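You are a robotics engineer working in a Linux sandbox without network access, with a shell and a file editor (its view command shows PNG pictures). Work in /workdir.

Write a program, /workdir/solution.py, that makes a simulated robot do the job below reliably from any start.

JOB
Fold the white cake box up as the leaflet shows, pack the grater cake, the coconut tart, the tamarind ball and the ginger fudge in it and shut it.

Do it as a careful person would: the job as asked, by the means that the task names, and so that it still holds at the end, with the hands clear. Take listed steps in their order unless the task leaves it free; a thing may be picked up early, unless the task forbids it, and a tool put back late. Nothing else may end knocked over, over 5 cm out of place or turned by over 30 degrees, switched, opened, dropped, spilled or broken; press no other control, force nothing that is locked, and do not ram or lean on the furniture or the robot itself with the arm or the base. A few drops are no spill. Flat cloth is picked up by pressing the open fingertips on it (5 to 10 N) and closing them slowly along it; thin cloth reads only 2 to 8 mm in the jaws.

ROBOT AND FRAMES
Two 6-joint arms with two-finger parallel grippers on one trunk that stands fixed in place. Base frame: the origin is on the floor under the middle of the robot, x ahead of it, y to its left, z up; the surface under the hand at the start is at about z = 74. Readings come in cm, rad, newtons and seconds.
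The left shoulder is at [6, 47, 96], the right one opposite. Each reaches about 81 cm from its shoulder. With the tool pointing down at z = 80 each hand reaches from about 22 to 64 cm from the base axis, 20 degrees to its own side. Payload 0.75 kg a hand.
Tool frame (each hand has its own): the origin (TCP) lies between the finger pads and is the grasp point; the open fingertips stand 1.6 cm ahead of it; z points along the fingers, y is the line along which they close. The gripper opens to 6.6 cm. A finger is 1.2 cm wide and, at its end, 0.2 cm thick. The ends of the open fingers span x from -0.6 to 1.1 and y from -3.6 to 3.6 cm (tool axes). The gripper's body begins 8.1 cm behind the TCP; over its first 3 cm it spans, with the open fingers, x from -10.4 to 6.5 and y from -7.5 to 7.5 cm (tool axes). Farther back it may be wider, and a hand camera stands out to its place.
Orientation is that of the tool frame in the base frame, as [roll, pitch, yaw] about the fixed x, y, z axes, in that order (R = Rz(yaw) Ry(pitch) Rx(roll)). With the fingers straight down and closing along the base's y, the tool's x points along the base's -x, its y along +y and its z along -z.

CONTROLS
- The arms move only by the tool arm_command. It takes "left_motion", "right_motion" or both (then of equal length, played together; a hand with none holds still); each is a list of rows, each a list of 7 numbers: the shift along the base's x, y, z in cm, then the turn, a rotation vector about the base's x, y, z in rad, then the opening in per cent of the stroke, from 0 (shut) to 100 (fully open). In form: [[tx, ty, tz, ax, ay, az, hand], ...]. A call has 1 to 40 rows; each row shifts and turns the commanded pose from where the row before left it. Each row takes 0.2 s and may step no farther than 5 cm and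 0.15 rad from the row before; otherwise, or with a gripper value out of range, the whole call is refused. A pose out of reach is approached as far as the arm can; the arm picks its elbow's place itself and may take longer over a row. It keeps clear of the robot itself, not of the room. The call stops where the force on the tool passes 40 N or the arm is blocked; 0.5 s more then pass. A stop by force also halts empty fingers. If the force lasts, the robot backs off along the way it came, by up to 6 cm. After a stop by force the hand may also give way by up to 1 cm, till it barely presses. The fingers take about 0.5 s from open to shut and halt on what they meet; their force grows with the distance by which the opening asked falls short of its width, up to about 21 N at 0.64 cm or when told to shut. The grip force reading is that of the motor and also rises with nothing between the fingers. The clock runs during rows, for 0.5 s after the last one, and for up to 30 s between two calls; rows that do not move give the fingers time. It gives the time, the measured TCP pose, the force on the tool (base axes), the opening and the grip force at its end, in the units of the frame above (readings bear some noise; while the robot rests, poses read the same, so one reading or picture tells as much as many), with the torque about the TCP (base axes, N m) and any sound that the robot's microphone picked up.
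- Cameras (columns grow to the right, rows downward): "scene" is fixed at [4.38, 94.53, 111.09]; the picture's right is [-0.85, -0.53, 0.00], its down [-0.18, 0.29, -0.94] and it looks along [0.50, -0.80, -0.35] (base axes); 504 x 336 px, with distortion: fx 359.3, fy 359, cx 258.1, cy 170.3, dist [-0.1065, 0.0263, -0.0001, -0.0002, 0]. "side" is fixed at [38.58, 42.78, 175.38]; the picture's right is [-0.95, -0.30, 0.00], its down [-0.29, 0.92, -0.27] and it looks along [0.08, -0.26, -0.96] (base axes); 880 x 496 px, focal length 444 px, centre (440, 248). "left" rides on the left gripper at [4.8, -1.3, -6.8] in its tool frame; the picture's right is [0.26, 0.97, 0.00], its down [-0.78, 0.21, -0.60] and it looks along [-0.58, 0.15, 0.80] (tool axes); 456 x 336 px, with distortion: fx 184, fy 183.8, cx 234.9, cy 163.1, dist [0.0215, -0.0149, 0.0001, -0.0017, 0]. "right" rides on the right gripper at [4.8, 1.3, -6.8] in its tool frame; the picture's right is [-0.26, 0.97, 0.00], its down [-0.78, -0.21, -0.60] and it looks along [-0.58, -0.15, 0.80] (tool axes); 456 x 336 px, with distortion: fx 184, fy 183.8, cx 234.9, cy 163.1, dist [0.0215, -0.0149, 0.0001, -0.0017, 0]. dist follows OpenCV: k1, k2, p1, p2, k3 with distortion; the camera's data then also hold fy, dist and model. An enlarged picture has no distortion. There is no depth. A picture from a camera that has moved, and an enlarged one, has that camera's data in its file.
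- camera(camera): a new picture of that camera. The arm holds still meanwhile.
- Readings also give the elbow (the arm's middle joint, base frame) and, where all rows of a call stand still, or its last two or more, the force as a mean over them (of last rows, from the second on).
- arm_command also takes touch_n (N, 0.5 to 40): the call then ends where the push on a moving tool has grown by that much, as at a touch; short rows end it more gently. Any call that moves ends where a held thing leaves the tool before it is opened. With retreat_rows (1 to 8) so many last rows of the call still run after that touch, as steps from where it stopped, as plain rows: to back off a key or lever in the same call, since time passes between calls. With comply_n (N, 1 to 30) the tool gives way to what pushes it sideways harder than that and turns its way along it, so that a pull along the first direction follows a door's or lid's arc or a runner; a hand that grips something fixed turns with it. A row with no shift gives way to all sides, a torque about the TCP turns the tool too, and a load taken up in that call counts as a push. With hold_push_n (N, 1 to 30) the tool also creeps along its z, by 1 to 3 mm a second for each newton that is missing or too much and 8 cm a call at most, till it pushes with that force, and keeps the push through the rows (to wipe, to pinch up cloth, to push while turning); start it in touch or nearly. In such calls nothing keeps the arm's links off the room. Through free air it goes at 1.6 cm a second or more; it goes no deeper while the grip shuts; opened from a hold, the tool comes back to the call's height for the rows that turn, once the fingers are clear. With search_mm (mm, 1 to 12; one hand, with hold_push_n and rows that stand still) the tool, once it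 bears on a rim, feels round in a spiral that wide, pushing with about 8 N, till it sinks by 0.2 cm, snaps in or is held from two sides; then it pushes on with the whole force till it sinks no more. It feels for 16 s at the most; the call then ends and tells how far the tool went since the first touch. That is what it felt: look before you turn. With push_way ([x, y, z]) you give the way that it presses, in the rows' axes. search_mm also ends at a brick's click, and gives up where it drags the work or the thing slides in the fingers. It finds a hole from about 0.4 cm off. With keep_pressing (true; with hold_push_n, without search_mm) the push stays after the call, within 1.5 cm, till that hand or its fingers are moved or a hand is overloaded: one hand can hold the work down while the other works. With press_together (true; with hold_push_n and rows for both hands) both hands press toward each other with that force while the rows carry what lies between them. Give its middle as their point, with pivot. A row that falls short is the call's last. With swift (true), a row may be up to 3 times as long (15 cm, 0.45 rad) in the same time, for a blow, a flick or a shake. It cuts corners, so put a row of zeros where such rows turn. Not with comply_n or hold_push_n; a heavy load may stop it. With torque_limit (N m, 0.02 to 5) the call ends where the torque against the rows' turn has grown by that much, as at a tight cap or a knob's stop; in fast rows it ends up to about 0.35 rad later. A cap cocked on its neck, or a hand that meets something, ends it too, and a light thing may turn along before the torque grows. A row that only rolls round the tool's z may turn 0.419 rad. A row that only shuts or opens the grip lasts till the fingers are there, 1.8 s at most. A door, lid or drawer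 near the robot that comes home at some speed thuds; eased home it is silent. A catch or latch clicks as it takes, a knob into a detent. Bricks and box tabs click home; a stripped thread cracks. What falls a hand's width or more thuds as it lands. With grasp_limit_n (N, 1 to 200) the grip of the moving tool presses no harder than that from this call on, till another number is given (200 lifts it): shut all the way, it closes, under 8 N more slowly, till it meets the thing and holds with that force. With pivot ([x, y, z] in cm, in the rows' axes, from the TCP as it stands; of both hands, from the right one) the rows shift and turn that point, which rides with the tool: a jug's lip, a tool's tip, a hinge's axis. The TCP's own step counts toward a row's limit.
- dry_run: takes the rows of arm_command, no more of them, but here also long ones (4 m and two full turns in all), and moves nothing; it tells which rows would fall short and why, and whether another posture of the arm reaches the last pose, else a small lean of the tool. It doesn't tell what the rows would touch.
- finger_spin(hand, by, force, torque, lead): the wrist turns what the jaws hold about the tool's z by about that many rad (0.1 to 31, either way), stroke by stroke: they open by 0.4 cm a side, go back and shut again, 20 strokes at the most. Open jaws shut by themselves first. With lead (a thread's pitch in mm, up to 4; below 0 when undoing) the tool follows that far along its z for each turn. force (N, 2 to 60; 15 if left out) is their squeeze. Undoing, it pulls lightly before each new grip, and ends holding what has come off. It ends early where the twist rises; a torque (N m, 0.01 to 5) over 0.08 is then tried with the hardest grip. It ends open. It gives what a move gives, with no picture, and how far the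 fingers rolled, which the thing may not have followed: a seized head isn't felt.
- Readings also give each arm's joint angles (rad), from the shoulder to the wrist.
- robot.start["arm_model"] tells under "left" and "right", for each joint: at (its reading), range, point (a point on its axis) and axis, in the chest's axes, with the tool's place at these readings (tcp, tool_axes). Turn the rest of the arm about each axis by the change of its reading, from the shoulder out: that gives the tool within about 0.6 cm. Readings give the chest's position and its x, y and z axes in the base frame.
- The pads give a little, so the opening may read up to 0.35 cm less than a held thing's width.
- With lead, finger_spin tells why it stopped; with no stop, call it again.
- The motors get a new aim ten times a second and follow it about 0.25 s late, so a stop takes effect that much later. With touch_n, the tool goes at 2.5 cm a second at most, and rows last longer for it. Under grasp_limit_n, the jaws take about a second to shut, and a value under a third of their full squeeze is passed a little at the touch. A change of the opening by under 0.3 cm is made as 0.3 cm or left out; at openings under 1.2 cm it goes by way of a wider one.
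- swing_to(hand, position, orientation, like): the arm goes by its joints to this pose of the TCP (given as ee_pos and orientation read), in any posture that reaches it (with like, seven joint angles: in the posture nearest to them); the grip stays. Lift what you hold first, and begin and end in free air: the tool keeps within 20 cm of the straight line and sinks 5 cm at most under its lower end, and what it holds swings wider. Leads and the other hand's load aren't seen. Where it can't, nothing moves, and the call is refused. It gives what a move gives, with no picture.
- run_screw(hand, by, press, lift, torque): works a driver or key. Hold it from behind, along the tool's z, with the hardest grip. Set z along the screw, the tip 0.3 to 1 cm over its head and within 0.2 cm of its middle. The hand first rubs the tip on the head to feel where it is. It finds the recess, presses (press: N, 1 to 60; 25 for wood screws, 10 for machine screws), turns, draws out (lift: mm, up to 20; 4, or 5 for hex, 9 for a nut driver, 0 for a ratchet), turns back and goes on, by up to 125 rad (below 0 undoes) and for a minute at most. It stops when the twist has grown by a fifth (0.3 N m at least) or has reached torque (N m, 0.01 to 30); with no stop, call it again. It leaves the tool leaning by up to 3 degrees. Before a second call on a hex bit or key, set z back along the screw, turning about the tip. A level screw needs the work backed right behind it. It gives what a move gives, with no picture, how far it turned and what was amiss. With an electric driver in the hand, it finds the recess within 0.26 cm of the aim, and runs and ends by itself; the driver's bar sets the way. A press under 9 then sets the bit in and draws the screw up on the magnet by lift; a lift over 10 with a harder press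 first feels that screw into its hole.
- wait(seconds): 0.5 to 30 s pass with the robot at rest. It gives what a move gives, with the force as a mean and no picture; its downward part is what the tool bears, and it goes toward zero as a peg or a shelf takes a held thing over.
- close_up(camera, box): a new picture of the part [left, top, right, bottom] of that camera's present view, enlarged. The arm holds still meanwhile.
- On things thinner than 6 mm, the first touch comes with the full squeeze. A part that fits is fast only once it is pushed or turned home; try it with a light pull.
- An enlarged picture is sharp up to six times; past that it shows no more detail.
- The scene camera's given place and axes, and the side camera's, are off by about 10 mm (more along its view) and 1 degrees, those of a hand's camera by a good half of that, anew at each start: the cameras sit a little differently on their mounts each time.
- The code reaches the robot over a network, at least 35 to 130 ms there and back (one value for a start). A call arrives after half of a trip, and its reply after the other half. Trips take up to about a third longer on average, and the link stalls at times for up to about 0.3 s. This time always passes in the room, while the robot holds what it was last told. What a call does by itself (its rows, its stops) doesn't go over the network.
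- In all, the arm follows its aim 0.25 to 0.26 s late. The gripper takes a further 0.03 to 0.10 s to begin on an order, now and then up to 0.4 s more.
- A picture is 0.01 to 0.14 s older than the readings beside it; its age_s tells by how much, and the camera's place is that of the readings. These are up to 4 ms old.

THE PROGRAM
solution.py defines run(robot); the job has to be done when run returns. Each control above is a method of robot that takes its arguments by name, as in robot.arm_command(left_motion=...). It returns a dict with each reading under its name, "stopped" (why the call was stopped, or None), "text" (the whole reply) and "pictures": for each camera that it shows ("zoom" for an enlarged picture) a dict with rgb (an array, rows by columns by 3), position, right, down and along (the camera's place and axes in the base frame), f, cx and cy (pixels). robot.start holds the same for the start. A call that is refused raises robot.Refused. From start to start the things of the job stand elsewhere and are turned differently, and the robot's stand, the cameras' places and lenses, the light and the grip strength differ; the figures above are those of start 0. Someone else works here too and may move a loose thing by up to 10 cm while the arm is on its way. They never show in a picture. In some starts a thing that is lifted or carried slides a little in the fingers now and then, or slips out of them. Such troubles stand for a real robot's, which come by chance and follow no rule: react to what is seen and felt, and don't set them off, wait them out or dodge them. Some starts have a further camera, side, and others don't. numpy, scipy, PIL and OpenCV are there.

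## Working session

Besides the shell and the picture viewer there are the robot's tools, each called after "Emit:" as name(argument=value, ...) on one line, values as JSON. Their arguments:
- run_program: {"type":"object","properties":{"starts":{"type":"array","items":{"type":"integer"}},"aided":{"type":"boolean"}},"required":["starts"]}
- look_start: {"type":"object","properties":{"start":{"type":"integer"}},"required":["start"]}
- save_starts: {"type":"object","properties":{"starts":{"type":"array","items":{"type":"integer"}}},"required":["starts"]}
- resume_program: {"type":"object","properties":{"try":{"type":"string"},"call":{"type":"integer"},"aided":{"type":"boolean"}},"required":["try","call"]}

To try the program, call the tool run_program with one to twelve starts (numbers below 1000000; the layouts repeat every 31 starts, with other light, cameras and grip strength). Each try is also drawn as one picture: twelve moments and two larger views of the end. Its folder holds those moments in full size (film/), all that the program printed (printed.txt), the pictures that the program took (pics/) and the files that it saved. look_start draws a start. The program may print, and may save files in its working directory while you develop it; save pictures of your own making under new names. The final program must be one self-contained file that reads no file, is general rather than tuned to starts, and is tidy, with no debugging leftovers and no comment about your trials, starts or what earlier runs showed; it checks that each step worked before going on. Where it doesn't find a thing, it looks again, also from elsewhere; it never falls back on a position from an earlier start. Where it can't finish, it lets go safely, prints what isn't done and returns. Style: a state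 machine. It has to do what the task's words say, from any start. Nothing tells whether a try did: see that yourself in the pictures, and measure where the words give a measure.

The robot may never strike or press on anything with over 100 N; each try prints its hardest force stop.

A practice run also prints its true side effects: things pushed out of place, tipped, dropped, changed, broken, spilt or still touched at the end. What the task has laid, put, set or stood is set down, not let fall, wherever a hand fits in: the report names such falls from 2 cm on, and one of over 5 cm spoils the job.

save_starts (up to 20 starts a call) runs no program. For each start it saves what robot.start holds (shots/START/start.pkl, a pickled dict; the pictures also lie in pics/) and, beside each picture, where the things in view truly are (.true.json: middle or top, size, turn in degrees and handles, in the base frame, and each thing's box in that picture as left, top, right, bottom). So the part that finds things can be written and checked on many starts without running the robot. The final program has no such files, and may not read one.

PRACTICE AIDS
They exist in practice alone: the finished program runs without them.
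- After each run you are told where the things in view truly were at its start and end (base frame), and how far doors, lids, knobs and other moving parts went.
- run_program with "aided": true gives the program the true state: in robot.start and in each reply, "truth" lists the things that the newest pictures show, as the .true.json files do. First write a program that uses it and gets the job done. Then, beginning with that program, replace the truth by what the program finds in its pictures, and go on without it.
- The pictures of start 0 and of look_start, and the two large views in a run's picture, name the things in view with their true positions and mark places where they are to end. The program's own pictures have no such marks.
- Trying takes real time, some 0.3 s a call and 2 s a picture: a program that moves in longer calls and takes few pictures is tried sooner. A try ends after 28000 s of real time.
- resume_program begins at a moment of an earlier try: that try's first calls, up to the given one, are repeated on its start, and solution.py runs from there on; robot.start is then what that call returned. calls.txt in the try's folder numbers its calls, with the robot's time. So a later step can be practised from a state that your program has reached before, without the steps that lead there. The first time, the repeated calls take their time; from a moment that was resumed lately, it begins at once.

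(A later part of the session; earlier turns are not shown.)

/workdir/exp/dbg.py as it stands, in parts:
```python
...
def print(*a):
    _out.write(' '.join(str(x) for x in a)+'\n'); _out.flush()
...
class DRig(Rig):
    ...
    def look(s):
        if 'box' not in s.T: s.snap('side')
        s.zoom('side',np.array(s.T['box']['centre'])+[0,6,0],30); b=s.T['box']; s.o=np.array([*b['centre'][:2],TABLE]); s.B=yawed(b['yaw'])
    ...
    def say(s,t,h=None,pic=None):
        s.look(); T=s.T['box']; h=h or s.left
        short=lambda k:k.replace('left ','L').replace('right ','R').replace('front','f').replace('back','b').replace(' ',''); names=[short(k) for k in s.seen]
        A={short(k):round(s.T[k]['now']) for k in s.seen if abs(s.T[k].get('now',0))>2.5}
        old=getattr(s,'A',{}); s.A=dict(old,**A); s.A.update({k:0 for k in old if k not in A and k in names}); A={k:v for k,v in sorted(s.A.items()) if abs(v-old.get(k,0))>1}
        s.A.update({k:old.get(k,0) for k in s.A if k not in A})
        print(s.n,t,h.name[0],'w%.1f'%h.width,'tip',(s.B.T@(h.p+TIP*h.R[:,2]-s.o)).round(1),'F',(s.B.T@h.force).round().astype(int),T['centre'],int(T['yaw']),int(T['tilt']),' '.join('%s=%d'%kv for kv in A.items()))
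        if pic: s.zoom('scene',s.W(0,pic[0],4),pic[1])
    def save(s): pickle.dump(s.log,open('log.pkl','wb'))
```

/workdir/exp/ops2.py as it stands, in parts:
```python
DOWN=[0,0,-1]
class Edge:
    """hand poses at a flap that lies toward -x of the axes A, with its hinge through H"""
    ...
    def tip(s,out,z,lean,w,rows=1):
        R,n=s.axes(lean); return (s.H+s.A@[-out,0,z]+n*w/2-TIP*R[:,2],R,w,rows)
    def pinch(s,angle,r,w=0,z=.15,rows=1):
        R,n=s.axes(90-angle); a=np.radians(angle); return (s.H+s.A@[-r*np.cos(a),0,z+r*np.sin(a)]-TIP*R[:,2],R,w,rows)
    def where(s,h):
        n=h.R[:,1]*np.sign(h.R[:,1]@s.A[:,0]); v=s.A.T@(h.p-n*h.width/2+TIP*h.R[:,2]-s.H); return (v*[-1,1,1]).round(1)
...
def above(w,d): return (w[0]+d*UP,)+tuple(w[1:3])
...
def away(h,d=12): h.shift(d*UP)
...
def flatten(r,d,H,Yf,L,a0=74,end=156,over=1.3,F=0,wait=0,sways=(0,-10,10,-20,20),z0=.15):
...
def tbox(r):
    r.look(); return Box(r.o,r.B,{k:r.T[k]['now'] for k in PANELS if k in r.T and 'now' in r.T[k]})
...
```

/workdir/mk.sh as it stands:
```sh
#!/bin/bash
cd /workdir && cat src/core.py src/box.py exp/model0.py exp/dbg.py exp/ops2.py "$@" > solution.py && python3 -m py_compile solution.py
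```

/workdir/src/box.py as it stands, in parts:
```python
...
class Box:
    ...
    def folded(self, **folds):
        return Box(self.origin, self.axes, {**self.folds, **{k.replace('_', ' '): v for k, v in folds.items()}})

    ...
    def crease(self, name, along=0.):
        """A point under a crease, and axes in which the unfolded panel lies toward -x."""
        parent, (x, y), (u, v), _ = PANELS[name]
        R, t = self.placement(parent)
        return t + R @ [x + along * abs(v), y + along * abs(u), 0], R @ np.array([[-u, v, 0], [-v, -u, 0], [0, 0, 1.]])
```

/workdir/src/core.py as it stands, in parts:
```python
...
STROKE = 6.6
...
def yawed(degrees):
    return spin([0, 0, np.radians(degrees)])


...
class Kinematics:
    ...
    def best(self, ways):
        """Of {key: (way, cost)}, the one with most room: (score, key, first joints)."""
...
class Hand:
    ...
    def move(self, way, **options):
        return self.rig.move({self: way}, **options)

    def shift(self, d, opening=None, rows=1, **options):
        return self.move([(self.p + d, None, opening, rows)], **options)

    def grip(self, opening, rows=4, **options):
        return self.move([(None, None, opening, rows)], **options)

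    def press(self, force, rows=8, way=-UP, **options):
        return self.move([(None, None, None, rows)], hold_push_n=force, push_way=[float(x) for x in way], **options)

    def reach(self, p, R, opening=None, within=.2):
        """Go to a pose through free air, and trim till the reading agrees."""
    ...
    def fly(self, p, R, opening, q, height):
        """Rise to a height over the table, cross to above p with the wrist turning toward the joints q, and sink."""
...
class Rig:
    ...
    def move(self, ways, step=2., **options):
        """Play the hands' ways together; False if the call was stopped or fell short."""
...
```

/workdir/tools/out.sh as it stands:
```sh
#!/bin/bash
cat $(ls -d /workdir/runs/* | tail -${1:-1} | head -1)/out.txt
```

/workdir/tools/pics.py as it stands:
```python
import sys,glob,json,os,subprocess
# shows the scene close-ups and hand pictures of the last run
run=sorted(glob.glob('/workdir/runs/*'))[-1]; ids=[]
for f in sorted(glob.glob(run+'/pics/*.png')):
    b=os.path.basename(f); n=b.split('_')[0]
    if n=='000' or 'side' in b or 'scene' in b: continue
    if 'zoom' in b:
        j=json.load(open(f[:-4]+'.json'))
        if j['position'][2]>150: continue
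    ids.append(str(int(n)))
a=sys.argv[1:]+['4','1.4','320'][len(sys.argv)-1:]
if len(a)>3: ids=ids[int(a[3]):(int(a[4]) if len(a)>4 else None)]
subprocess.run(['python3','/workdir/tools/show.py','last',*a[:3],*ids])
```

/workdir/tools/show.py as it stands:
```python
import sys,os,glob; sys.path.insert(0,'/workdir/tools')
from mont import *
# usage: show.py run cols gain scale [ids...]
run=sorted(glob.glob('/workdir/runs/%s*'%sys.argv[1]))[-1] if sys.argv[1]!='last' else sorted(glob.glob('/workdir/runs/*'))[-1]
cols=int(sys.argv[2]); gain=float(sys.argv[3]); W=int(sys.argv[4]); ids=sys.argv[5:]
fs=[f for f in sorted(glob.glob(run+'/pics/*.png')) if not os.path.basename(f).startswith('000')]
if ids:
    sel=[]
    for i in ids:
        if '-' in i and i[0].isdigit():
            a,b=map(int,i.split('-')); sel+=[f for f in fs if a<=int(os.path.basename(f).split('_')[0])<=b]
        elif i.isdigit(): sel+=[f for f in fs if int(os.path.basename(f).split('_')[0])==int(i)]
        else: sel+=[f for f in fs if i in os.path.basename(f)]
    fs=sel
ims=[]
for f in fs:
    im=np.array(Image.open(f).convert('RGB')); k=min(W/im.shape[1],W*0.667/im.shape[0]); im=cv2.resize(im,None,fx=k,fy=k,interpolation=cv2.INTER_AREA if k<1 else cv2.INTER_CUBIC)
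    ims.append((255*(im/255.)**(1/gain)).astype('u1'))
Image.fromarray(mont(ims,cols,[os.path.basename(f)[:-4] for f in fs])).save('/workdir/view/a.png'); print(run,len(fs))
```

```bash
cd /workdir; tools/out.sh
```

```text
   carry 0 0.25
10 carried l w3.0 tip [-8.3 -0.   8.7] F [-1  1 -6] [37.1, 11.5, 74.2] -12 0 Lbear=77 Lside=90 Rbear=78 Rside=90 fwall=90 innerwall=99 lid=12 walltop=80
   press (35, 270) 0.15
16 hold r w0.0 tip [0.2 0.4 1.1] F [ -5 -14  15] [37.2, 11.8, 74.1] -12 0 
   plan (0, 0, 1) 0.25 [-0.   0.4  1.9  0.3  0.9 -0.4]
20 ready [ 3.4 -0.  -2.5] l w6.6 tip [-0.1 30.   2.4] F [3 2 5] [37.3, 11.9, 74.1] -12 0 
22 shut [0.8 0.  1.1] l w0.5 tip [-0.1 29.4  4.8] F [-3 -2 -6] [37.4, 12.1, 74.1] -12 0 lid=16 lidflap=50
24 rolled [-0.3  0.2  1.4] l w0.2 tip [ 0.8 28.4  4.7] F [-6  7  6] [37.2, 12.2, 74.1] -11 0 lid=14 lidflap=136
27 lifted l w0.2 tip [ 0.4 24.  13. ] F [-9  9  4] [37.4, 12.1, 74.1] -12 0 lid=48 lidflap=78
31 free l w3.5 tip [ 0.4 25.1 13.7] F [-1  2 -6] [37.3, 12.1, 74.1] -11 0 lid=15 lidflap=73
33  l w3.5 tip [ 0.5 25.  18.6] F [-2  2 -6] [37.3, 12.1, 74.1] -11 0 
   plan (10, 0, 1) 0.15 [ 0.3  1.   0.8 -0.   1.8 -1.3]
39 ready [ 3.6 -0.1 -2.4] l w6.6 tip [ 8.3 23.   1.5] F [19 -2 -5] [37.3, 12.2, 74.1] -11 0 
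41 shut [ 1.1 -0.1  1.3] l w0.7 tip [ 9.1 22.1  3.8] F [ 3  1 -7] [37.1, 12.3, 74.2] -10 0 Rlidwing=49
43 rolled [-1.2  0.5  2. ] l w0.7 tip [ 6.8 20.9  4. ] F [ 2 -4  3] [37.3, 12.9, 74.1] -10 0 Rlidwing=123 lid=8
47 free l w3.5 tip [ 8.7 20.7  9.4] F [-3  2 -5] [37.5, 13.0, 74.1] -11 0 Rlidwing=64 lid=10
49  l w3.5 tip [ 8.8 20.7 14.4] F [-3  1 -6] [37.5, 13.0, 74.1] -11 0 
   plan (-30, -30, 1) 0.15 [ 0.   0.1  2.7  1.5  0.4 -0.2]
  ! 52 stopped in row 5 (left hand): the force on the tool passed its limit at 47 N (the readings are from after the 
  ! 53 stopped in row 2 (left hand): the force on the tool passed its limit at 48 N (the readings are from after the 
54 ready [ 4.4  0.1 -1.6] l w6.6 tip [-9.  23.   1.4] F [-5  2 12] [37.5, 13.1, 74.1] -11 0 
56 shut [1.1 0.  1. ] l w0.8 tip [-10.3  22.5   2.7] F [-3  3 -7] [38.1, 12.6, 74.2] -14 0 Lfear=90 Llidwing=45 lid=5
58 rolled [-1.   0.4  1.2] l w0.7 tip [-6.9 23.5  2.5] F [-11   2   5] [37.8, 12.6, 74.1] -11 0 Llidwing=125 lid=3 lidflap=61
62 free l w3.5 tip [-8.8 24.5  8.8] F [-2 -2 -8] [37.9, 12.6, 74.2] -11 0 Llidwing=67
64  l w3.5 tip [-8.7 24.6 13.8] F [-1 -2 -7] [37.9, 12.6, 74.2] -11 0 
```

```bash
cd /workdir; tail -3 runs/084_start0/calls.txt | cut -c1-150
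cat > exp/e58.py <<'E'
def run(robot):
    r=DRig(robot); r.look(); h=r.left; h.opening=3.5; r.right.opening=0
    r.right.press(10,4,keep_pressing=True)
    flatten(r,270,29.86,0,3.97,a0=60,end=172,F=10,over=1.); away(h,5); r.say('',pic=(20,16))
    flatten(r,180,7.66,-23,4.1,a0=62,end=172,F=10,over=1.); away(h,5); r.say('')
    flatten(r,0,7.66,23,4.1,a0=62,end=172,F=10,over=1.,sways=(0,-10,10,-20,20,-30,30)); away(h,5); r.say('',pic=(20,16))
    r.save()
E
./mk.sh exp/e58.py; grep -c . runs/084_start0/calls.txt
```

```text
361 634.1 s arm_command
362 634.1 s close_up
363 634.2 s close_up
363
```

Emit:
resume_program(try="084_start0", call=363, aided=true)

```text
start 0: the program ran to its end; ended at 682 s after 36 calls; force stops 2, the hardest at 48 N; side effects: sweet box front is still touched; sweet box roll is still touched; picture: runs/085_start0/film.png
truly, at the start (base frame, cm): white cake box middle [41.0, 19.8, 74.1], turned 17.0 degrees; grater cake middle [45.0, -8.2, 75.5], turned -69.0 degrees; white cake box inside top [41.0, 19.9, 74.3], turned 17.0 degrees; coconut tart middle [47.3, -15.9, 75.4], turned -73.0 degrees; tamarind ball middle [53.0, -5.7, 75.7], turned -73.0 degrees; ginger fudge middle [55.4, -13.4, 75.4], turned 7.0 degrees; white cake box left side middle [30.9, 16.7, 74.1], turned to 0.0 degrees (shut 90.0, open 0.0); white cake box left front ear middle [34.1, 5.9, 74.1], turned to -0.0 degrees (shut 90.0, open 0.0); white cake box front wall middle [44.2, 9.1, 74.1], turned to -0.0 degrees (shut 90.0, open 0.0); white cake box wall top middle [45.0, 6.4, 74.1], turned to -0.0 degrees (shut 90.0, open 0.0); white cake box left back ear middle [27.7, 27.3, 74.1], turned to 0.0 degrees (shut 90.0, open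 0.0); cooling tray middle [50.2, -10.8, 74.6], turned -73.0 degrees; white cake box inner wall middle [45.8, 3.8, 74.1], turned to 0.0 degrees (shut 90.0, open 0.0); white cake box back wall middle [37.9, 30.4, 74.1], turned to -0.0 degrees (shut 90.0, open 0.0); white cake box right side middle [51.2, 22.8, 74.1], turned to 0.0 degrees (shut 90.0, open 0.0); white cake box right front ear middle [54.4, 12.0, 74.1], turned to -0.0 degrees (shut 90.0, open 0.0)
truly, at the end (base frame, cm): white cake box middle [38.2, 13.8, 74.2], turned -11.0 degrees; grater cake middle [45.0, -9.0, 75.5], turned -70.0 degrees; white cake box inside top [38.2, 13.9, 74.4], turned -11.0 degrees; coconut tart middle [47.3, -15.9, 75.4], turned -73.0 degrees; tamarind ball middle [53.0, -5.7, 75.7], turned -73.0 degrees; ginger fudge middle [55.4, -13.4, 75.4], turned 7.0 degrees; white cake box inner wall middle [36.6, 5.9, 76.7], turned to 98.3 degrees (shut 90.0, open 0.0); white cake box front wall middle [36.5, 5.2, 76.6], turned to 89.5 degrees (shut 90.0, open 0.0); white cake box wall top middle [36.5, 5.6, 79.1], turned to 80.8 degrees (shut 90.0, open 0.0); white cake box right side middle [46.2, 12.2, 76.7], turned to 89.6 degrees (shut 90.0, open 0.0); white cake box left side middle [30.2, 15.4, 76.7], turned to 89.5 degrees (shut 90.0, open 0.0); white cake box left lid wing middle [33.9, 37.0, 76.4], turned to 55.0 degrees (shut 90.0, open 0.0); white cake box right back ear middle [45.3, 21.4, 76.8], turned to 78.3 degrees (shut 90.0, open 0.0); white cake box left back ear middle [34.5, 23.6, 76.8], turned to 76.4 degrees (shut 90.0, open 0.0); white cake box back wall middle [40.4, 24.7, 74.2], turned to -2.3 degrees (shut 90.0, open 0.0); white cake box lid middle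 [42.4, 35.1, 74.8], turned to 6.5 degrees (shut 90.0, open 0.0)
truly, parts that move: white cake box left side turns from 90 (shut) to 0 (open) degrees: 0 at the start, 0 to 89.6 on the way, 89.5 at the end; white cake box left front ear turns from 90 (shut) to 0 (open) degrees: -0 at the start, -0 to 90 on the way, 89.6 at the end; white cake box front wall turns from 90 (shut) to 0 (open) degrees: -0 at the start, -0 to 90.5 on the way, 89.5 at the end; white cake box wall top turns from 90 (shut) to 0 (open) degrees: -0 at the start, -0 to 80.8 on the way, 80.8 at the end; white cake box left back ear turns from 90 (shut) to 0 (open) degrees: 0 at the start, 0 to 76.6 on the way, 76.4 at the end; white cake box inner wall turns from 90 (shut) to 0 (open) degrees: 0 at the start, 0 to 99 on the way, 98.3 at the end; white cake box back wall turns from 90 (shut) to 0 (open) degrees: -0 at the start, -2.4 to -0 on the way, -2.3 at the end; white cake box right side turns from 90 (shut) to 0 (open) degrees: 0 at the start, 0 to 89.7 on the way, 89.6 at the end
```

```bash
cd /workdir; tools/out.sh; python3 tools/pics.py 2 1.2 500
```

```text
   plan (0, 1) 0.25 [ 0.2  0.4  2.  -0.2  0.8  0.2]
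9 flat [-2.5  0.1  0.7] l w3.3 tip [ 0.1 25.5  0.5] F [-1  3 12] [38.1, 13.0, 74.1] -11 0 Llidwing=67 Lside=90 Rbear=78 Rlidwing=64 Rside=90 fwall=90 innerwall=98 lidflap=172 walltop=81
11 free l w4.0 tip [ 0.  29.4  6.1] F [-2  1 -6] [38.1, 13.0, 74.1] -11 0 Lbear=76 lid=5 lidflap=96
13  l w4.0 tip [ 0.1 29.4 11. ] F [-2  0 -7] [38.1, 13.0, 74.1] -11 0 
   plan (-10, 0) 0.23 [ 0.4  0.5  1.7 -0.3  0.8  1.9]
21 flat [-2.3 -0.2  0.8] l w3.4 tip [ 6.5 22.2  0.6] F [ 6  0 14] [37.4, 13.8, 74.2] -6 0 Rlidwing=93 lid=0
23 free l w3.9 tip [10.1 21.4  5.7] F [-1  0 -8] [37.3, 13.9, 74.2] -6 0 Rlidwing=64 lid=7
25  l w3.9 tip [10.3 21.4 10.7] F [-1  0 -6] [37.3, 13.9, 74.2] -6 0 
   plan (0, 0) 0.25 [ 0.3  0.2  2.3  0.   0.9 -1.4]
31 flat [-3.2  0.   0.5] l w3.1 tip [-6.3 22.7  0.4] F [-12   2  15] [38.3, 13.6, 74.2] -12 0 Llidwing=90 lid=0
33 free l w3.9 tip [-10.6  22.1   6.2] F [-3  1 -7] [38.2, 13.8, 74.2] -11 1 Lfear=90 Llidwing=55 lid=6
35  l w3.9 tip [-10.5  22.   11.2] F [-1  0 -7] [38.2, 13.8, 74.2] -11 1 
/workdir/runs/085_start0 3
```

View /workdir/view/a.png

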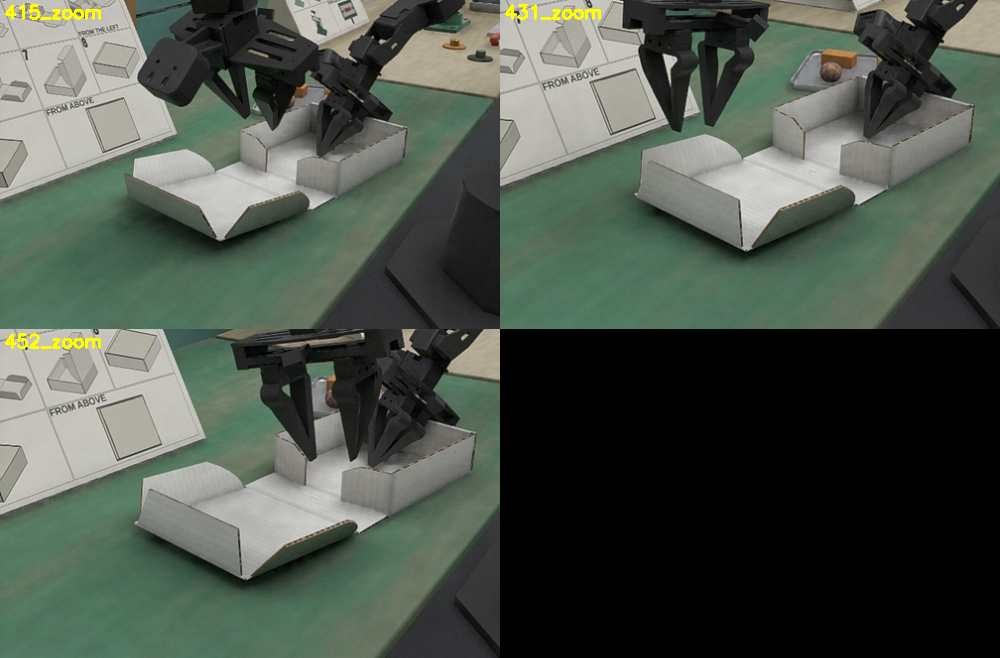

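```bash
cd /workdir; cat >> exp/ops2.py <<'E'
def fold(r,name,along,L,lean=25,s=1.9,top=138,sways=(0,-10,10,-20,20,-30,30),F=12,flat=True):
    h=r.left; b=tbox(r); P,A=b.crease(name,along); P0,A0=b.folded(lid=0,back_wall=0).crease(name,along); a=np.radians(b.folds[name])
    lean=min(lean,max(10,90-b.folds[name]-15)); t=np.radians(lean); gap=np.interp(b.folds[name],(20,60),(.6,1.5)); D=L-s+.3
    he=L*np.sin(a)+.15; u,z=L*np.cos(a)-D*np.sin(t)+gap*np.cos(t),he-D*np.cos(t)-gap*np.sin(t); a0=90-lean
    def way(g,g1,f):
        e=Edge(P,A,g,f); w=[e.tip(u+5*np.sin(t)+.7,z+5*np.cos(t),lean,STROKE),e.tip(u+.7,z,lean,STROKE),e.tip(u,z,lean,STROKE),e.pinch(a0,s,rows=12)]
        w+=[Edge(P0,A0,np.interp(a,(a0,105),(g,g1)),f).pinch(a,s,z=.35,rows=2 if a<91 else 1) for a in np.linspace(88,top,7)]
        e=Edge(P0,A0,g1,f); o,zz=s*np.cos(np.radians(top))+.1,.45+s*np.sin(np.radians(top))
        w+=[e.tip(o,zz,90-top+d,(L-s)*np.sin(np.radians(d))+.8*min(1,d/15),2) for d in np.linspace(0,top-90,5)[1:]]+[e.tip(o,zz,0,4.5,3)]
        return w+[e.tip(-s,.6,0,4.5,4),e.tip(o-.3,2.2,0,4.5,4),e.tip(0,3,0,4.5,4),e.tip(1,3,0,4.5,3),e.tip(1,8,0,4.5,3)]
    sc,k,q=h.kin.best({(g,g1,f):(way(g,g1,f),abs(g)*.002+abs(g-g1)*.003+abs(g1)*.002) for g in sways for g1 in {g,0} for f in (0,1)}); print('   plan',k,round(sc,2),q.round(1)); w=way(*k); e=Edge(P,A); e0=Edge(P0,A0)
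    h.fly(*w[0][:3],q,14); h.move([w[1],w[2]]); h.reach(*w[2][:3],within=.2); r.say('ready %s'%e.where(h))
    h.move(w[3:4]); r.say('shut %s'%e.where(h))
    h.move(w[4:5]); h.move(w[5:11],hold_push_n=3,push_way=DOWN); r.say('rolled %s'%e0.where(h))
    h.move(w[11:16]); r.say('fork %s'%e0.where(h))
    h.move(w[16:17]); r.say('down %s'%e0.where(h)); h.press(F,8); r.say('flat %s'%e0.where(h))
    h.move(w[17:]); r.say('free')
E
cat > exp/e59.py <<'E'
def run(robot):
    r=DRig(robot); r.look(); h=r.left; h.opening=4; r.right.opening=0
    r.right.press(10,4,keep_pressing=True)
    fold(r,'left lid wing',22,4.1); away(h,5); r.say('')
    fold(r,'right lid wing',22,4.1); away(h,5); r.say('',pic=(20,16))
    r.save()
E
./mk.sh exp/e59.py; tail -1 runs/085_start0/calls.txt
```

```text
399 681.5 s close_up
```

Emit:
resume_program(try="085_start0", call=399, aided=true)

```text
start 0: the program ran to its end; ended at 735 s after 44 calls; force stops 1, the hardest at 40 N; side effects: sweet box front is still touched; sweet box roll is still touched; sweet box inner is still touched; picture: runs/086_start0/film.png
truly, at the start (base frame, cm): white cake box middle [41.0, 19.8, 74.1], turned 17.0 degrees; grater cake middle [45.0, -8.2, 75.5], turned -69.0 degrees; white cake box inside top [41.0, 19.9, 74.3], turned 17.0 degrees; coconut tart middle [47.3, -15.9, 75.4], turned -73.0 degrees; tamarind ball middle [53.0, -5.7, 75.7], turned -73.0 degrees; ginger fudge middle [55.4, -13.4, 75.4], turned 7.0 degrees; white cake box left side middle [30.9, 16.7, 74.1], turned to 0.0 degrees (shut 90.0, open 0.0); white cake box left front ear middle [34.1, 5.9, 74.1], turned to -0.0 degrees (shut 90.0, open 0.0); white cake box front wall middle [44.2, 9.1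, 74.1], turned to -0.0 degrees (shut 90.0, open 0.0); white cake box wall top middle [45.0, 6.4, 74.1], turned to -0.0 degrees (shut 90.0, open 0.0); white cake box left back ear middle [27.7, 27.3, 74.1], turned to 0.0 degrees (shut 90.0, open 0.0); cooling tray middle [50.2, -10.8, 74.6], turned -73.0 degrees; white cake box inner wall middle [45.8, 3.8, 74.1], turned to 0.0 degrees (shut 90.0, open 0.0); white cake box back wall middle [37.9, 30.4, 74.1], turned to -0.0 degrees (shut 90.0, open 0.0); white cake box right side middle [51.2, 22.8, 74.1], turned to 0.0 degrees (shut 90.0, open 0.0); white cake box right front ear middle [54.4, 12.0, 74.1], turned to -0.0 degrees (shut 90.0, open 0.0)
truly, at the end (base frame, cm): white cake box middle [38.5, 13.8, 74.2], turned -11.0 degrees; grater cake middle [45.0, -9.0, 75.5], turned -70.0 degrees; white cake box inside top [38.6, 14.0, 74.3], turned -11.0 degrees; coconut tart middle [47.3, -15.9, 75.4], turned -73.0 degrees; tamarind ball middle [53.0, -5.7, 75.7], turned -73.0 degrees; ginger fudge middle [55.4, -13.4, 75.4], turned 7.0 degrees; white cake box inner wall middle [37.1, 6.0, 76.7], turned to 97.9 degrees (shut 90.0, open 0.0); white cake box front wall middle [37.0, 5.3, 76.6], turned to 89.5 degrees (shut 90.0, open 0.0); white cake box wall top middle [37.0, 5.6, 79.1], turned to 81.2 degrees (shut 90.0, open 0.0); white cake box right side middle [46.6, 12.3, 76.7], turned to 89.6 degrees (shut 90.0, open 0.0); white cake box left side middle [30.5, 15.3, 76.7], turned to 89.4 degrees (shut 90.0, open 0.0); white cake box right lid wing middle [50.7, 33.7, 76.9], turned to 71.1 degrees (shut 90.0, open 0.0); white cake box right back ear middle [45.6, 21.5, 76.7], turned to 78.2 degrees (shut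 90.0, open 0.0); white cake box left back ear middle [34.8, 23.6, 76.7], turned to 76.3 degrees (shut 90.0, open 0.0); white cake box back wall middle [40.6, 24.7, 74.2], turned to -1.4 degrees (shut 90.0, open 0.0); white cake box lid flap middle [43.9, 42.6, 77.9], turned to 95.9 degrees (shut 90.0, open 0.0)
truly, parts that move: white cake box left side turns from 90 (shut) to 0 (open) degrees: 0 at the start, 0 to 89.5 on the way, 89.4 at the end; white cake box left front ear turns from 90 (shut) to 0 (open) degrees: -0 at the start, -0 to 90 on the way, 89.6 at the end; white cake box front wall turns from 90 (shut) to 0 (open) degrees: -0 at the start, -0 to 90.5 on the way, 89.5 at the end; white cake box wall top turns from 90 (shut) to 0 (open) degrees: -0 at the start, -0 to 81.2 on the way, 81.2 at the end; white cake box left back ear turns from 90 (shut) to 0 (open) degrees: 0 at the start, 0 to 76.4 on the way, 76.3 at the end; white cake box inner wall turns from 90 (shut) to 0 (open) degrees: 0 at the start, 0 to 98.4 on the way, 97.9 at the end; white cake box back wall turns from 90 (shut) to 0 (open) degrees: -0 at the start, -2.4 to -0 on the way, -1.4 at the end; white cake box right side turns from 90 (shut) to 0 (open) degrees: 0 at the start, 0 to 89.7 on the way, 89.6 at the end
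```

```bash
cd /workdir; tools/out.sh
```

```text
   plan (10, 10, 0) 0.21 [ 0.6  0.   2.5 -0.8  0.5 -0.4]
7 ready [ 2.8 -0.   0.5] l w6.6 tip [-7.4 21.8  2.1] F [-7  2  4] [38.2, 13.8, 74.2] -11 0 Lfear=90 Llidwing=55 Lside=90 Rbear=78 Rside=90 fwall=90 innerwall=98 lid=6 lidflap=96 walltop=81
9 shut [0.8 0.  1.8] l w0.2 tip [-7.7 22.   2.3] F [11 -5 -6] [38.0, 13.9, 74.3] -10 1 Llidwing=69
12 rolled [-1.3  0.8  1.2] l w0.2 tip [-6.3 23.   1.1] F [-16  12   6] [38.2, 13.6, 74.1] -11 0 Lbear=76 Llidwing=139 lid=0
14 fork [-1.4 -1.2  1.7] l w4.5 tip [-5.6 20.7  1.8] F [-10   2   2] [38.6, 13.5, 74.2] -14 0 Llidwing=85 lid=6
16 down [-1.9 -0.   0.7] l w4.5 tip [-5.6 21.8  0.7] F [-9  0  4] [38.8, 13.5, 74.2] -15 0 lid=0
18 flat [-2.3 -0.   0.3] l w4.4 tip [-5.3 21.8  0.3] F [-12   1  12] [38.8, 13.5, 74.2] -15 0 Llidwing=87
20 free l w4.5 tip [-8.8 21.6  7.6] F [-3  1 -7] [38.8, 13.5, 74.2] -15 0 Llidwing=72 lid=5
22  l w4.5 tip [-8.7 21.6 12.6] F [ 0  2 -8] [38.8, 13.5, 74.2] -15 0 
   plan (10, 10, 0) -0.09 [0.3 1.3 0.3 0.1 2.  1.6]
  ! 24 left  n: row 26 (row 26: joint 2 at its end (1 is at the shoulder); short by 0.3 cm and 0.052 rad)
  ! 26 stopped in row 2 (left hand): the force on the tool passed its limit at 40 N (the readings are from after the 
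27 ready [ 3.9 -0.1 -0.6] l w6.3 tip [ 8.2 22.2  1.2] F [7 0 7] [38.9, 13.5, 74.2] -16 0 Rlidwing=64
29 shut [1.  0.1 1.5] l w0.2 tip [ 8.1 21.9  2.1] F [-6  0  0] [38.9, 13.5, 74.2] -16 0 
32 rolled [-0.9  1.1  1. ] l w0.2 tip [ 6.3 20.6  0.9] F [ 3 -7  9] [39.2, 13.7, 74.3] -15 1 Rlidwing=140
34 fork [-1.8 -1.1  0.1] l w4.5 tip [ 5.4 22.4  0.1] F [14  0 -4] [38.6, 13.8, 74.2] -11 1 Rlidwing=81 lid=0
36 down [-2.  -0.3  0.5] l w4.5 tip [ 5.7 21.7  0.5] F [15  2 -5] [38.5, 13.8, 74.2] -10 0 lid=4
38 flat [-1.3  0.1  0.3] l w4.6 tip [ 5.9 21.4  0.2] F [-5  3 20] [38.5, 13.8, 74.2] -11 0 Rlidwing=78 lid=0
40 free l w4.5 tip [ 8.4 21.3  7.1] F [-3 -1 -6] [38.5, 13.8, 74.2] -11 0 Rlidwing=71 lid=7
42  l w4.5 tip [ 8.5 21.2 12.1] F [-3  1 -6] [38.5, 13.8, 74.2] -11 0 
```

```bash
cd /workdir; cat >> exp/ops2.py <<'E'
def crease(r,name,along,L,end=168,F=8,sways=(0,-10,10,-20,20)):
    h=r.left; b=tbox(r); P,A=b.folded(lid=0,back_wall=0).crease(name,along); a0=b.folds[name]
    def outer(a,over):
        a,c=np.radians([a,max(a,np.interp(a,(75,120),(110,128)))]); return np.array([L*np.cos(a)-over*np.cos(c)+.15*np.sin(c),.15+L*np.sin(a)-over*np.sin(c)-.15*np.cos(c)])
    p0=outer(a0,1.8)+[.45,0]; k=min(np.sqrt(6.5**2-(p0[1]-.3)**2)-p0[0],L+.6); print('   k',k)
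    def way(g,f):
        e=Edge(P,A,g,f)
        def at(p,rows=2,k=k): d=p-[-k,.3]; return e.tip(*p,-np.degrees(np.arctan2(d[1],d[0])),np.linalg.norm(d),rows)
        w=[above(at(p0),5),above(at(p0),.5)]
        w+=[at(outer(a,np.interp(a,(80,110),(1.8,1.5)))) for a in np.linspace(a0,150,9)]
        w+=[at(outer(end,1.5),4,k=L+1)]
        return w+[e.tip(*outer(a,1.5)+[0,.3],0,4,2) for a in (155,130,105)]+[e.tip(1.2,3,0,4,2),e.tip(1.2,8,0,4,2)]
    sc,kk,q=h.kin.best({(g,f):(way(g,f),abs(g)*.004) for g in sways for f in (0,1)}); print('   plan',kk,round(sc,2),q.round(1)); w=way(*kk); e=Edge(P,A)
    h.fly(*w[0][:3],q,12); h.reach(*w[1][:3],within=.25); h.press(F,6); r.say('anchor %s'%e.where(h))
    h.move(w[2:7],hold_push_n=F,push_way=DOWN); r.say('half %s'%e.where(h))
    h.move(w[7:11],hold_push_n=F,push_way=DOWN); r.say('over %s'%e.where(h))
    h.move(w[11:12]+[(None,None,None,5)],hold_push_n=F+2,push_way=DOWN); r.say('flat %s'%e.where(h))
    h.move(w[12:]); r.say('free')
E
cat > exp/e60.py <<'E'
def run(robot):
    r=DRig(robot); r.look(); h=r.left; h.opening=4.5; r.right.opening=0
    r.right.press(10,4,keep_pressing=True)
    crease(r,'right lid wing',22,4.1); away(h,5); r.say('')
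    crease(r,'left lid wing',22,4.1); away(h,5); r.say('',pic=(20,16))
    r.save()
E
./mk.sh exp/e60.py; tail -1 runs/086_start0/calls.txt
```

```text
443 735.4 s close_up
```

Emit:
resume_program(try="086_start0", call=443, aided=true)

```text
start 0: the program ran to its end; ended at 775 s after 35 calls; force stops 4, the hardest at 53 N; side effects: sweet box front is still touched; sweet box inner is still touched; picture: runs/087_start0/film.png
truly, at the start (base frame, cm): white cake box middle [41.0, 19.8, 74.1], turned 17.0 degrees; grater cake middle [45.0, -8.2, 75.5], turned -69.0 degrees; white cake box inside top [41.0, 19.9, 74.3], turned 17.0 degrees; coconut tart middle [47.3, -15.9, 75.4], turned -73.0 degrees; tamarind ball middle [53.0, -5.7, 75.7], turned -73.0 degrees; ginger fudge middle [55.4, -13.4, 75.4], turned 7.0 degrees; white cake box left side middle [30.9, 16.7, 74.1], turned to 0.0 degrees (shut 90.0, open 0.0); white cake box left front ear middle [34.1, 5.9, 74.1], turned to -0.0 degrees (shut 90.0, open 0.0); white cake box front wall middle [44.2, 9.1, 74.1], turned to -0.0 degrees (shut 90.0, open 0.0); white cake box wall top middle [45.0, 6.4, 74.1], turned to -0.0 degrees (shut 90.0, open 0.0); white cake box left back ear middle [27.7, 27.3, 74.1], turned to 0.0 degrees (shut 90.0, open 0.0); cooling tray middle [50.2, -10.8, 74.6], turned -73.0 degrees; white cake box inner wall middle [45.8, 3.8, 74.1], turned to 0.0 degrees (shut 90.0, open 0.0); white cake box back wall middle [37.9, 30.4, 74.1], turned to -0.0 degrees (shut 90.0, open 0.0); white cake box right side middle [51.2, 22.8, 74.1], turned to 0.0 degrees (shut 90.0, open 0.0); white cake box right front ear middle [54.4, 12.0, 74.1], turned to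 -0.0 degrees (shut 90.0, open 0.0)
truly, at the end (base frame, cm): white cake box middle [39.9, 14.5, 74.2], turned -7.0 degrees; grater cake middle [45.0, -9.0, 75.5], turned -70.0 degrees; white cake box inside top [39.9, 14.6, 74.4], turned -7.0 degrees; coconut tart middle [47.3, -15.9, 75.4], turned -73.0 degrees; tamarind ball middle [53.0, -5.7, 75.7], turned -73.0 degrees; ginger fudge middle [55.4, -13.4, 75.4], turned 7.0 degrees; white cake box inner wall middle [38.9, 6.5, 76.7], turned to 97.0 degrees (shut 90.0, open 0.0); white cake box front wall middle [38.9, 5.8, 76.6], turned to 89.5 degrees (shut 90.0, open 0.0); white cake box wall top middle [38.9, 6.2, 79.1], turned to 82.1 degrees (shut 90.0, open 0.0); white cake box left side middle [31.8, 15.4, 76.7], turned to 89.4 degrees (shut 90.0, open 0.0); white cake box right side middle [48.0, 13.5, 76.7], turned to 89.5 degrees (shut 90.0, open 0.0); white cake box left lid wing middle [33.9, 37.3, 76.1], turned to 56.3 degrees (shut 90.0, open 0.0); white cake box left back ear middle [35.5, 24.0, 76.8], turned to 76.3 degrees (shut 90.0, open 0.0); white cake box right back ear middle [46.4, 22.6, 76.8], turned to 78.2 degrees (shut 90.0, open 0.0); white cake box back wall middle [41.2, 25.5, 74.2], turned to -1.9 degrees (shut 90.0, open 0.0); white cake box lid middle [42.5, 36.0, 74.5], turned to 4.3 degrees (shut 90.0, open 0.0)
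truly, parts that move: white cake box left side turns from 90 (shut) to 0 (open) degrees: 0 at the start, 0 to 89.5 on the way, 89.4 at the end; white cake box left front ear turns from 90 (shut) to 0 (open) degrees: -0 at the start, -0 to 90 on the way, 89.7 at the end; white cake box front wall turns from 90 (shut) to 0 (open) degrees: -0 at the start, -0 to 90.5 on the way, 89.5 at the end; white cake box wall top turns from 90 (shut) to 0 (open) degrees: -0 at the start, -0 to 82.1 on the way, 82.1 at the end; white cake box left back ear turns from 90 (shut) to 0 (open) degrees: 0 at the start, 0 to 76.4 on the way, 76.3 at the end; white cake box inner wall turns from 90 (shut) to 0 (open) degrees: 0 at the start, 0 to 98.3 on the way, 97 at the end; white cake box back wall turns from 90 (shut) to 0 (open) degrees: -0 at the start, -4.9 to 0.4 on the way, -1.9 at the end; white cake box right side turns from 90 (shut) to 0 (open) degrees: 0 at the start, 0 to 89.6 on the way, 89.5 at the end
```

```bash
cd /workdir; tools/out.sh
```

```text
   k 3.620581033004913
   plan (-20, 1) 0.17 [ 0.5  0.5  1.9 -0.7  0.7 -0.7]
8 anchor [2.5 0.1 2.7] l w6.5 tip [ 7.1 21.9  1.6] F [-1 -1 12] [38.8, 14.1, 74.1] -11 0 Lbear=76 Lside=89 Rbear=78 Rlidwing=71 Rside=90 fwall=90 innerwall=98 lidflap=96 walltop=81
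10 half [0.3 0.5 3.1] l w3.9 tip [ 6.4 21.2  1.8] F [ 5 -4 14] [38.8, 14.2, 74.2] -11 0 Rlidwing=108
12 over [-2.  -0.1  1.8] l w1.9 tip [ 5.4 21.6  1.2] F [-4 -3 13] [38.7, 14.4, 74.2] -10 1 Lfear=90 Rlidwing=143
14 flat [-1.4 -0.8  1.1] l w2.5 tip [ 5.4 22.3  0.9] F [-1  5 14] [38.7, 14.4, 74.2] -10 1 Rlidwing=156
16 free l w3.9 tip [ 6.3 21.   6.4] F [-3  1 -7] [38.6, 14.5, 74.1] -9 0 Rlidwing=87 lid=10
18  l w3.9 tip [ 6.4 21.  11.3] F [-2  1 -6] [38.6, 14.5, 74.1] -9 0 
   k 0.9420405427337988
   plan (20, 0) -1.72 [ 0.7  0.2  2.5 -0.9  0.6 -0.3]
  ! 21 stopped in row 3 (left hand): the force on the tool passed its limit at 53 N (the readings are from after the 
23 anchor [ 5.2 -0.1  0.2] l w6.6 tip [-10.2  21.7   1.2] F [-7 -2 10] [38.7, 14.5, 74.2] -10 0 Llidwing=72
  ! 24 stopped in row 3 (left hand): the force on the tool passed its limit at 47 N (the readings are from after the 
25 half [ 5.  -0.1  0.2] l w6.1 tip [-10.2  21.7   1.1] F [-4 -1  8] [38.7, 14.5, 74.2] -10 0 
  ! 26 stopped in row 14 (left hand): the force on the tool passed its limit at 43 N (the readings are from after the
27 over [-0.3  0.1  4.6] l w2.6 tip [-7.3 22.1  3.4] F [10 -2  4] [38.7, 14.4, 74.2] -10 0 lid=0
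29 flat [-2.6 -0.1  0.9] l w2.4 tip [-6.1 21.8  0.7] F [ 1 -4 15] [40.4, 14.2, 74.2] -10 0 Llidwing=54
31 free l w4.0 tip [-7.4 22.1  6.9] F [-2  2 -7] [39.9, 14.5, 74.2] -7 0 Llidwing=56 lid=4
33  l w4.0 tip [-7.3 22.1 11.9] F [-1  1 -7] [39.9, 14.5, 74.2] -7 0 
```

```bash
cd /workdir; cat >> exp/ops2.py <<'E'
def raise_lid(r,top=58,L=3.97,s=1.7):
    h=r.left; b=tbox(r); a=b.folds['lid flap']; l0=b.folds['lid']
    def way(f):
        E=lambda l:Edge(*b.folded(lid=l).crease('lid flap'),0,f)
        return [E(l0).pinch(a,s+6,4.5),E(l0).pinch(a,s,4.5),E(l0).pinch(a,s,0,rows=8)]+[E(l).pinch(a-(l-l0)*.4,s,rows=2) for l in np.linspace(l0,top,7)[1:]]
    sc,k,q=h.kin.best({f:(way(f),0) for f in (0,1)}); print('   plan',k,round(sc,2),q.round(1)); w=way(k)
    h.fly(*w[0][:3],q,14); h.reach(*w[1][:3],within=.3); h.move(w[2:]); r.say('lifted'); h.move(w[-2:4:-1]); h.grip(4,3); h.shift(-6*h.R[:,2],rows=3); r.say('free')
def lid_tip(be,la,lean,over=2.5):
    be,T,c=np.radians([be,be+la,max(be+la,90-lean)]); d=lambda a:np.array([np.cos(a),np.sin(a)])
    return np.array([8.65,.15])+4.94*d(be)+16.27*d(T)-over*d(c)+.15*d(c-np.pi/2)
def swing(r,path):
    h=r.left; b=tbox(r); be,la=b.folds['back wall'],b.folds['lid']
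    def way(g,f):
        e=Edge(r.o,r.B@yawed(270),g,f); ln=lambda T:np.clip(95-T,-10,35)
        at=lambda be,la,d=(0,0):e.tip(*(lid_tip(be,la,ln(be+la))+d),ln(be+la),STROKE,2)
        P=np.array([(be,la)]+path); P=np.concatenate([np.linspace(a,b,4)[1:] for a,b in zip(P,P[1:])])
        return [at(be,la,(4,5)),at(be,la,(1,0))]+[at(*p) for p in P]
    sc,k,q=h.kin.best({(g,f):(way(g,f),abs(g)*.004) for g in (0,-15,15) for f in (0,1)}); print('   plan',k,round(sc,2),q.round(1)); w=way(*k)
    h.fly(*w[0][:3],q,16); h.reach(*w[1][:3],within=.4)
    for i in range(len(path)): h.move(w[2+3*i:5+3*i]); r.say('swung %s'%(path[i],),pic=(8,20))
    h.move(w[-2:-9:-1]); h.shift(r.B@[0,3,5]); r.say('free',pic=(8,20))
E
cat > exp/e61.py <<'E'
def run(robot):
    r=DRig(robot); r.look(); h=r.left; h.opening=4; r.right.opening=0
    r.right.press(10,4,keep_pressing=True)
    r.T.setdefault('left lid wing',{'now':72}); r.T.setdefault('lid flap',{'now':96})
    crease(r,'left lid wing',22,4.1,F=9); away(h,5); r.say('')
    raise_lid(r); swing(r,[(8,42),(35,48),(60,48),(78,45)])
    r.save()
E
./mk.sh exp/e61.py
```

```text
(no output)
```

Emit:
resume_program(try="087_start0", call=461, aided=true)

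```text
start 0: the program ran to its end; ended at 807 s after 47 calls; force stops 0; side effects: sweet box front is still touched; sweet box roll is still touched; sweet box inner is still touched; picture: runs/088_start0/film.png
truly, at the start (base frame, cm): white cake box middle [41.0, 19.8, 74.1], turned 17.0 degrees; grater cake middle [45.0, -8.2, 75.5], turned -69.0 degrees; white cake box inside top [41.0, 19.9, 74.3], turned 17.0 degrees; coconut tart middle [47.3, -15.9, 75.4], turned -73.0 degrees; tamarind ball middle [53.0, -5.7, 75.7], turned -73.0 degrees; ginger fudge middle [55.4, -13.4, 75.4], turned 7.0 degrees; white cake box left side middle [30.9, 16.7, 74.1], turned to 0.0 degrees (shut 90.0, open 0.0); white cake box left front ear middle [34.1, 5.9, 74.1], turned to -0.0 degrees (shut 90.0, open 0.0); white cake box front wall middle [44.2, 9.1, 74.1], turned to -0.0 degrees (shut 90.0, open 0.0); white cake box wall top middle [45.0, 6.4, 74.1], turned to -0.0 degrees (shut 90.0, open 0.0); white cake box left back ear middle [27.7, 27.3, 74.1], turned to 0.0 degrees (shut 90.0, open 0.0); cooling tray middle [50.2, -10.8, 74.6], turned -73.0 degrees; white cake box inner wall middle [45.8, 3.8, 74.1], turned to 0.0 degrees (shut 90.0, open 0.0); white cake box back wall middle [37.9, 30.4, 74.1], turned to -0.0 degrees (shut 90.0, open 0.0); white cake box right side middle [51.2, 22.8, 74.1], turned to 0.0 degrees (shut 90.0, open 0.0); white cake box right front ear middle [54.4, 12.0, 74.1], turned to -0.0 degrees (shut 90.0, open 0.0)
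truly, at the end (base frame, cm): white cake box middle [39.0, 14.5, 74.2], turned -11.0 degrees; grater cake middle [45.0, -9.0, 75.5], turned -70.0 degrees; white cake box inside top [39.1, 14.6, 74.3], turned -11.0 degrees; coconut tart middle [47.3, -15.9, 75.4], turned -73.0 degrees; tamarind ball middle [53.0, -5.7, 75.7], turned -73.0 degrees; ginger fudge middle [55.4, -13.4, 75.4], turned 7.0 degrees; white cake box inner wall middle [37.5, 6.7, 76.7], turned to 96.7 degrees (shut 90.0, open 0.0); white cake box front wall middle [37.3, 6.0, 76.6], turned to 89.5 degrees (shut 90.0, open 0.0); white cake box wall top middle [37.4, 6.3, 79.1], turned to 82.4 degrees (shut 90.0, open 0.0); white cake box right side middle [47.0, 12.9, 76.7], turned to 89.5 degrees (shut 90.0, open 0.0); white cake box left side middle [31.0, 16.1, 76.7], turned to 89.2 degrees (shut 90.0, open 0.0); white cake box right back ear middle [46.2, 22.1, 76.7], turned to 78.2 degrees (shut 90.0, open 0.0); white cake box left back ear middle [35.4, 24.3, 76.7], turned to 76.4 degrees (shut 90.0, open 0.0); white cake box back wall middle [41.2, 25.4, 74.2], turned to -1.3 degrees (shut 90.0, open 0.0); white cake box lid flap middle [44.3, 40.6, 84.1], turned to 90.8 degrees (shut 90.0, open 0.0); white cake box left lid wing middle [35.4, 35.5, 80.1], turned to 90.0 degrees (shut 90.0, open 0.0)
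truly, parts that move: white cake box left side turns from 90 (shut) to 0 (open) degrees: 0 at the start, 0 to 89.4 on the way, 89.2 at the end; white cake box left front ear turns from 90 (shut) to 0 (open) degrees: -0 at the start, -0 to 90 on the way, 89.6 at the end; white cake box front wall turns from 90 (shut) to 0 (open) degrees: -0 at the start, -0 to 90.5 on the way, 89.5 at the end; white cake box wall top turns from 90 (shut) to 0 (open) degrees: -0 at the start, -0 to 82.4 on the way, 82.4 at the end; white cake box left back ear turns from 90 (shut) to 0 (open) degrees: 0 at the start, 0 to 76.4 on the way, 76.4 at the end; white cake box inner wall turns from 90 (shut) to 0 (open) degrees: 0 at the start, 0 to 97.9 on the way, 96.7 at the end; white cake box back wall turns from 90 (shut) to 0 (open) degrees: -0 at the start, -2.7 to -0 on the way, -1.3 at the end; white cake box right side turns from 90 (shut) to 0 (open) degrees: 0 at the start, 0 to 89.6 on the way, 89.5 at the end
```

```bash
cd /workdir; tools/out.sh; python3 tools/pics.py 3 1.2 400
```

```text
   k 3.6747184588057484
   plan (0, 0) 0.25 [ 0.3  0.4  2.   0.   1.1 -1.5]
8 anchor [2.3 0.  2.2] l w6.3 tip [-6.9 22.   1.3] F [-3  2 15] [38.6, 14.5, 74.2] -9 0 Lbear=76 Llidwing=72 Lside=89 Rbear=78 Rside=90 fwall=90 innerwall=97 lidflap=96 walltop=82
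10 half [-0.5  0.1  2.7] l w3.9 tip [-5.7 22.1  1.5] F [-12   3  14] [38.6, 14.5, 74.2] -9 0 Llidwing=109
12 over [-2.1  0.1  1.4] l w1.8 tip [-4.9 22.2  0.8] F [6 1 9] [38.6, 14.4, 74.2] -9 0 Llidwing=146
14 flat [-3.  -0.2  0.6] l w2.4 tip [-4.1 21.8  0.4] F [-2  1 17] [38.8, 14.4, 74.2] -10 0 Llidwing=169
16 free l w4.0 tip [-7.8 21.9  7. ] F [-2  2 -7] [38.9, 14.3, 74.2] -11 0 Llidwing=90 lid=4
18  l w4.0 tip [-7.8 21.8 12. ] F [-2 -1 -7] [38.9, 14.3, 74.2] -11 0 
   plan 1 0.25 [ 0.2  0.3  1.9 -0.2  0.9  0.2]
23 lifted l w0.2 tip [ 0.5 21.6 15.2] F [-8  8  1] [39.0, 14.4, 74.1] -11 0 Rlidwing=84 lid=53 lidflap=77
27 free l w4.0 tip [-0.  23.7 15.1] F [-1  1 -7] [38.9, 14.4, 74.1] -11 0 lid=18 lidflap=91
   plan (0, 1) 0.25 [-0.2  0.4  1.8  0.6  1.2 -0.7]
32 swung (8, 42) l w6.6 tip [-0.  20.1 12.8] F [-1  1 -7] [38.9, 14.4, 74.2] -11 0 lid=41
36 swung (35, 48) l w6.6 tip [ 0.2 11.3 17.5] F [-10   4  -4] [39.0, 14.5, 74.3] -11 1 Lfear=90 lid=72
39 swung (60, 48) l w6.6 tip [-0.1  3.6 16.8] F [-11   8  -3] [39.0, 14.5, 74.2] -11 0 lid=31
42 swung (78, 45) l w6.6 tip [-0.  -1.1 15.9] F [-11  11  -2] [39.0, 14.5, 74.2] -11 0 
46 free l w6.6 tip [ 0.  17.2 21.9] F [-1 -1 -7] [39.0, 14.5, 74.2] -11 0 
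/workdir/runs/088_start0 5
```

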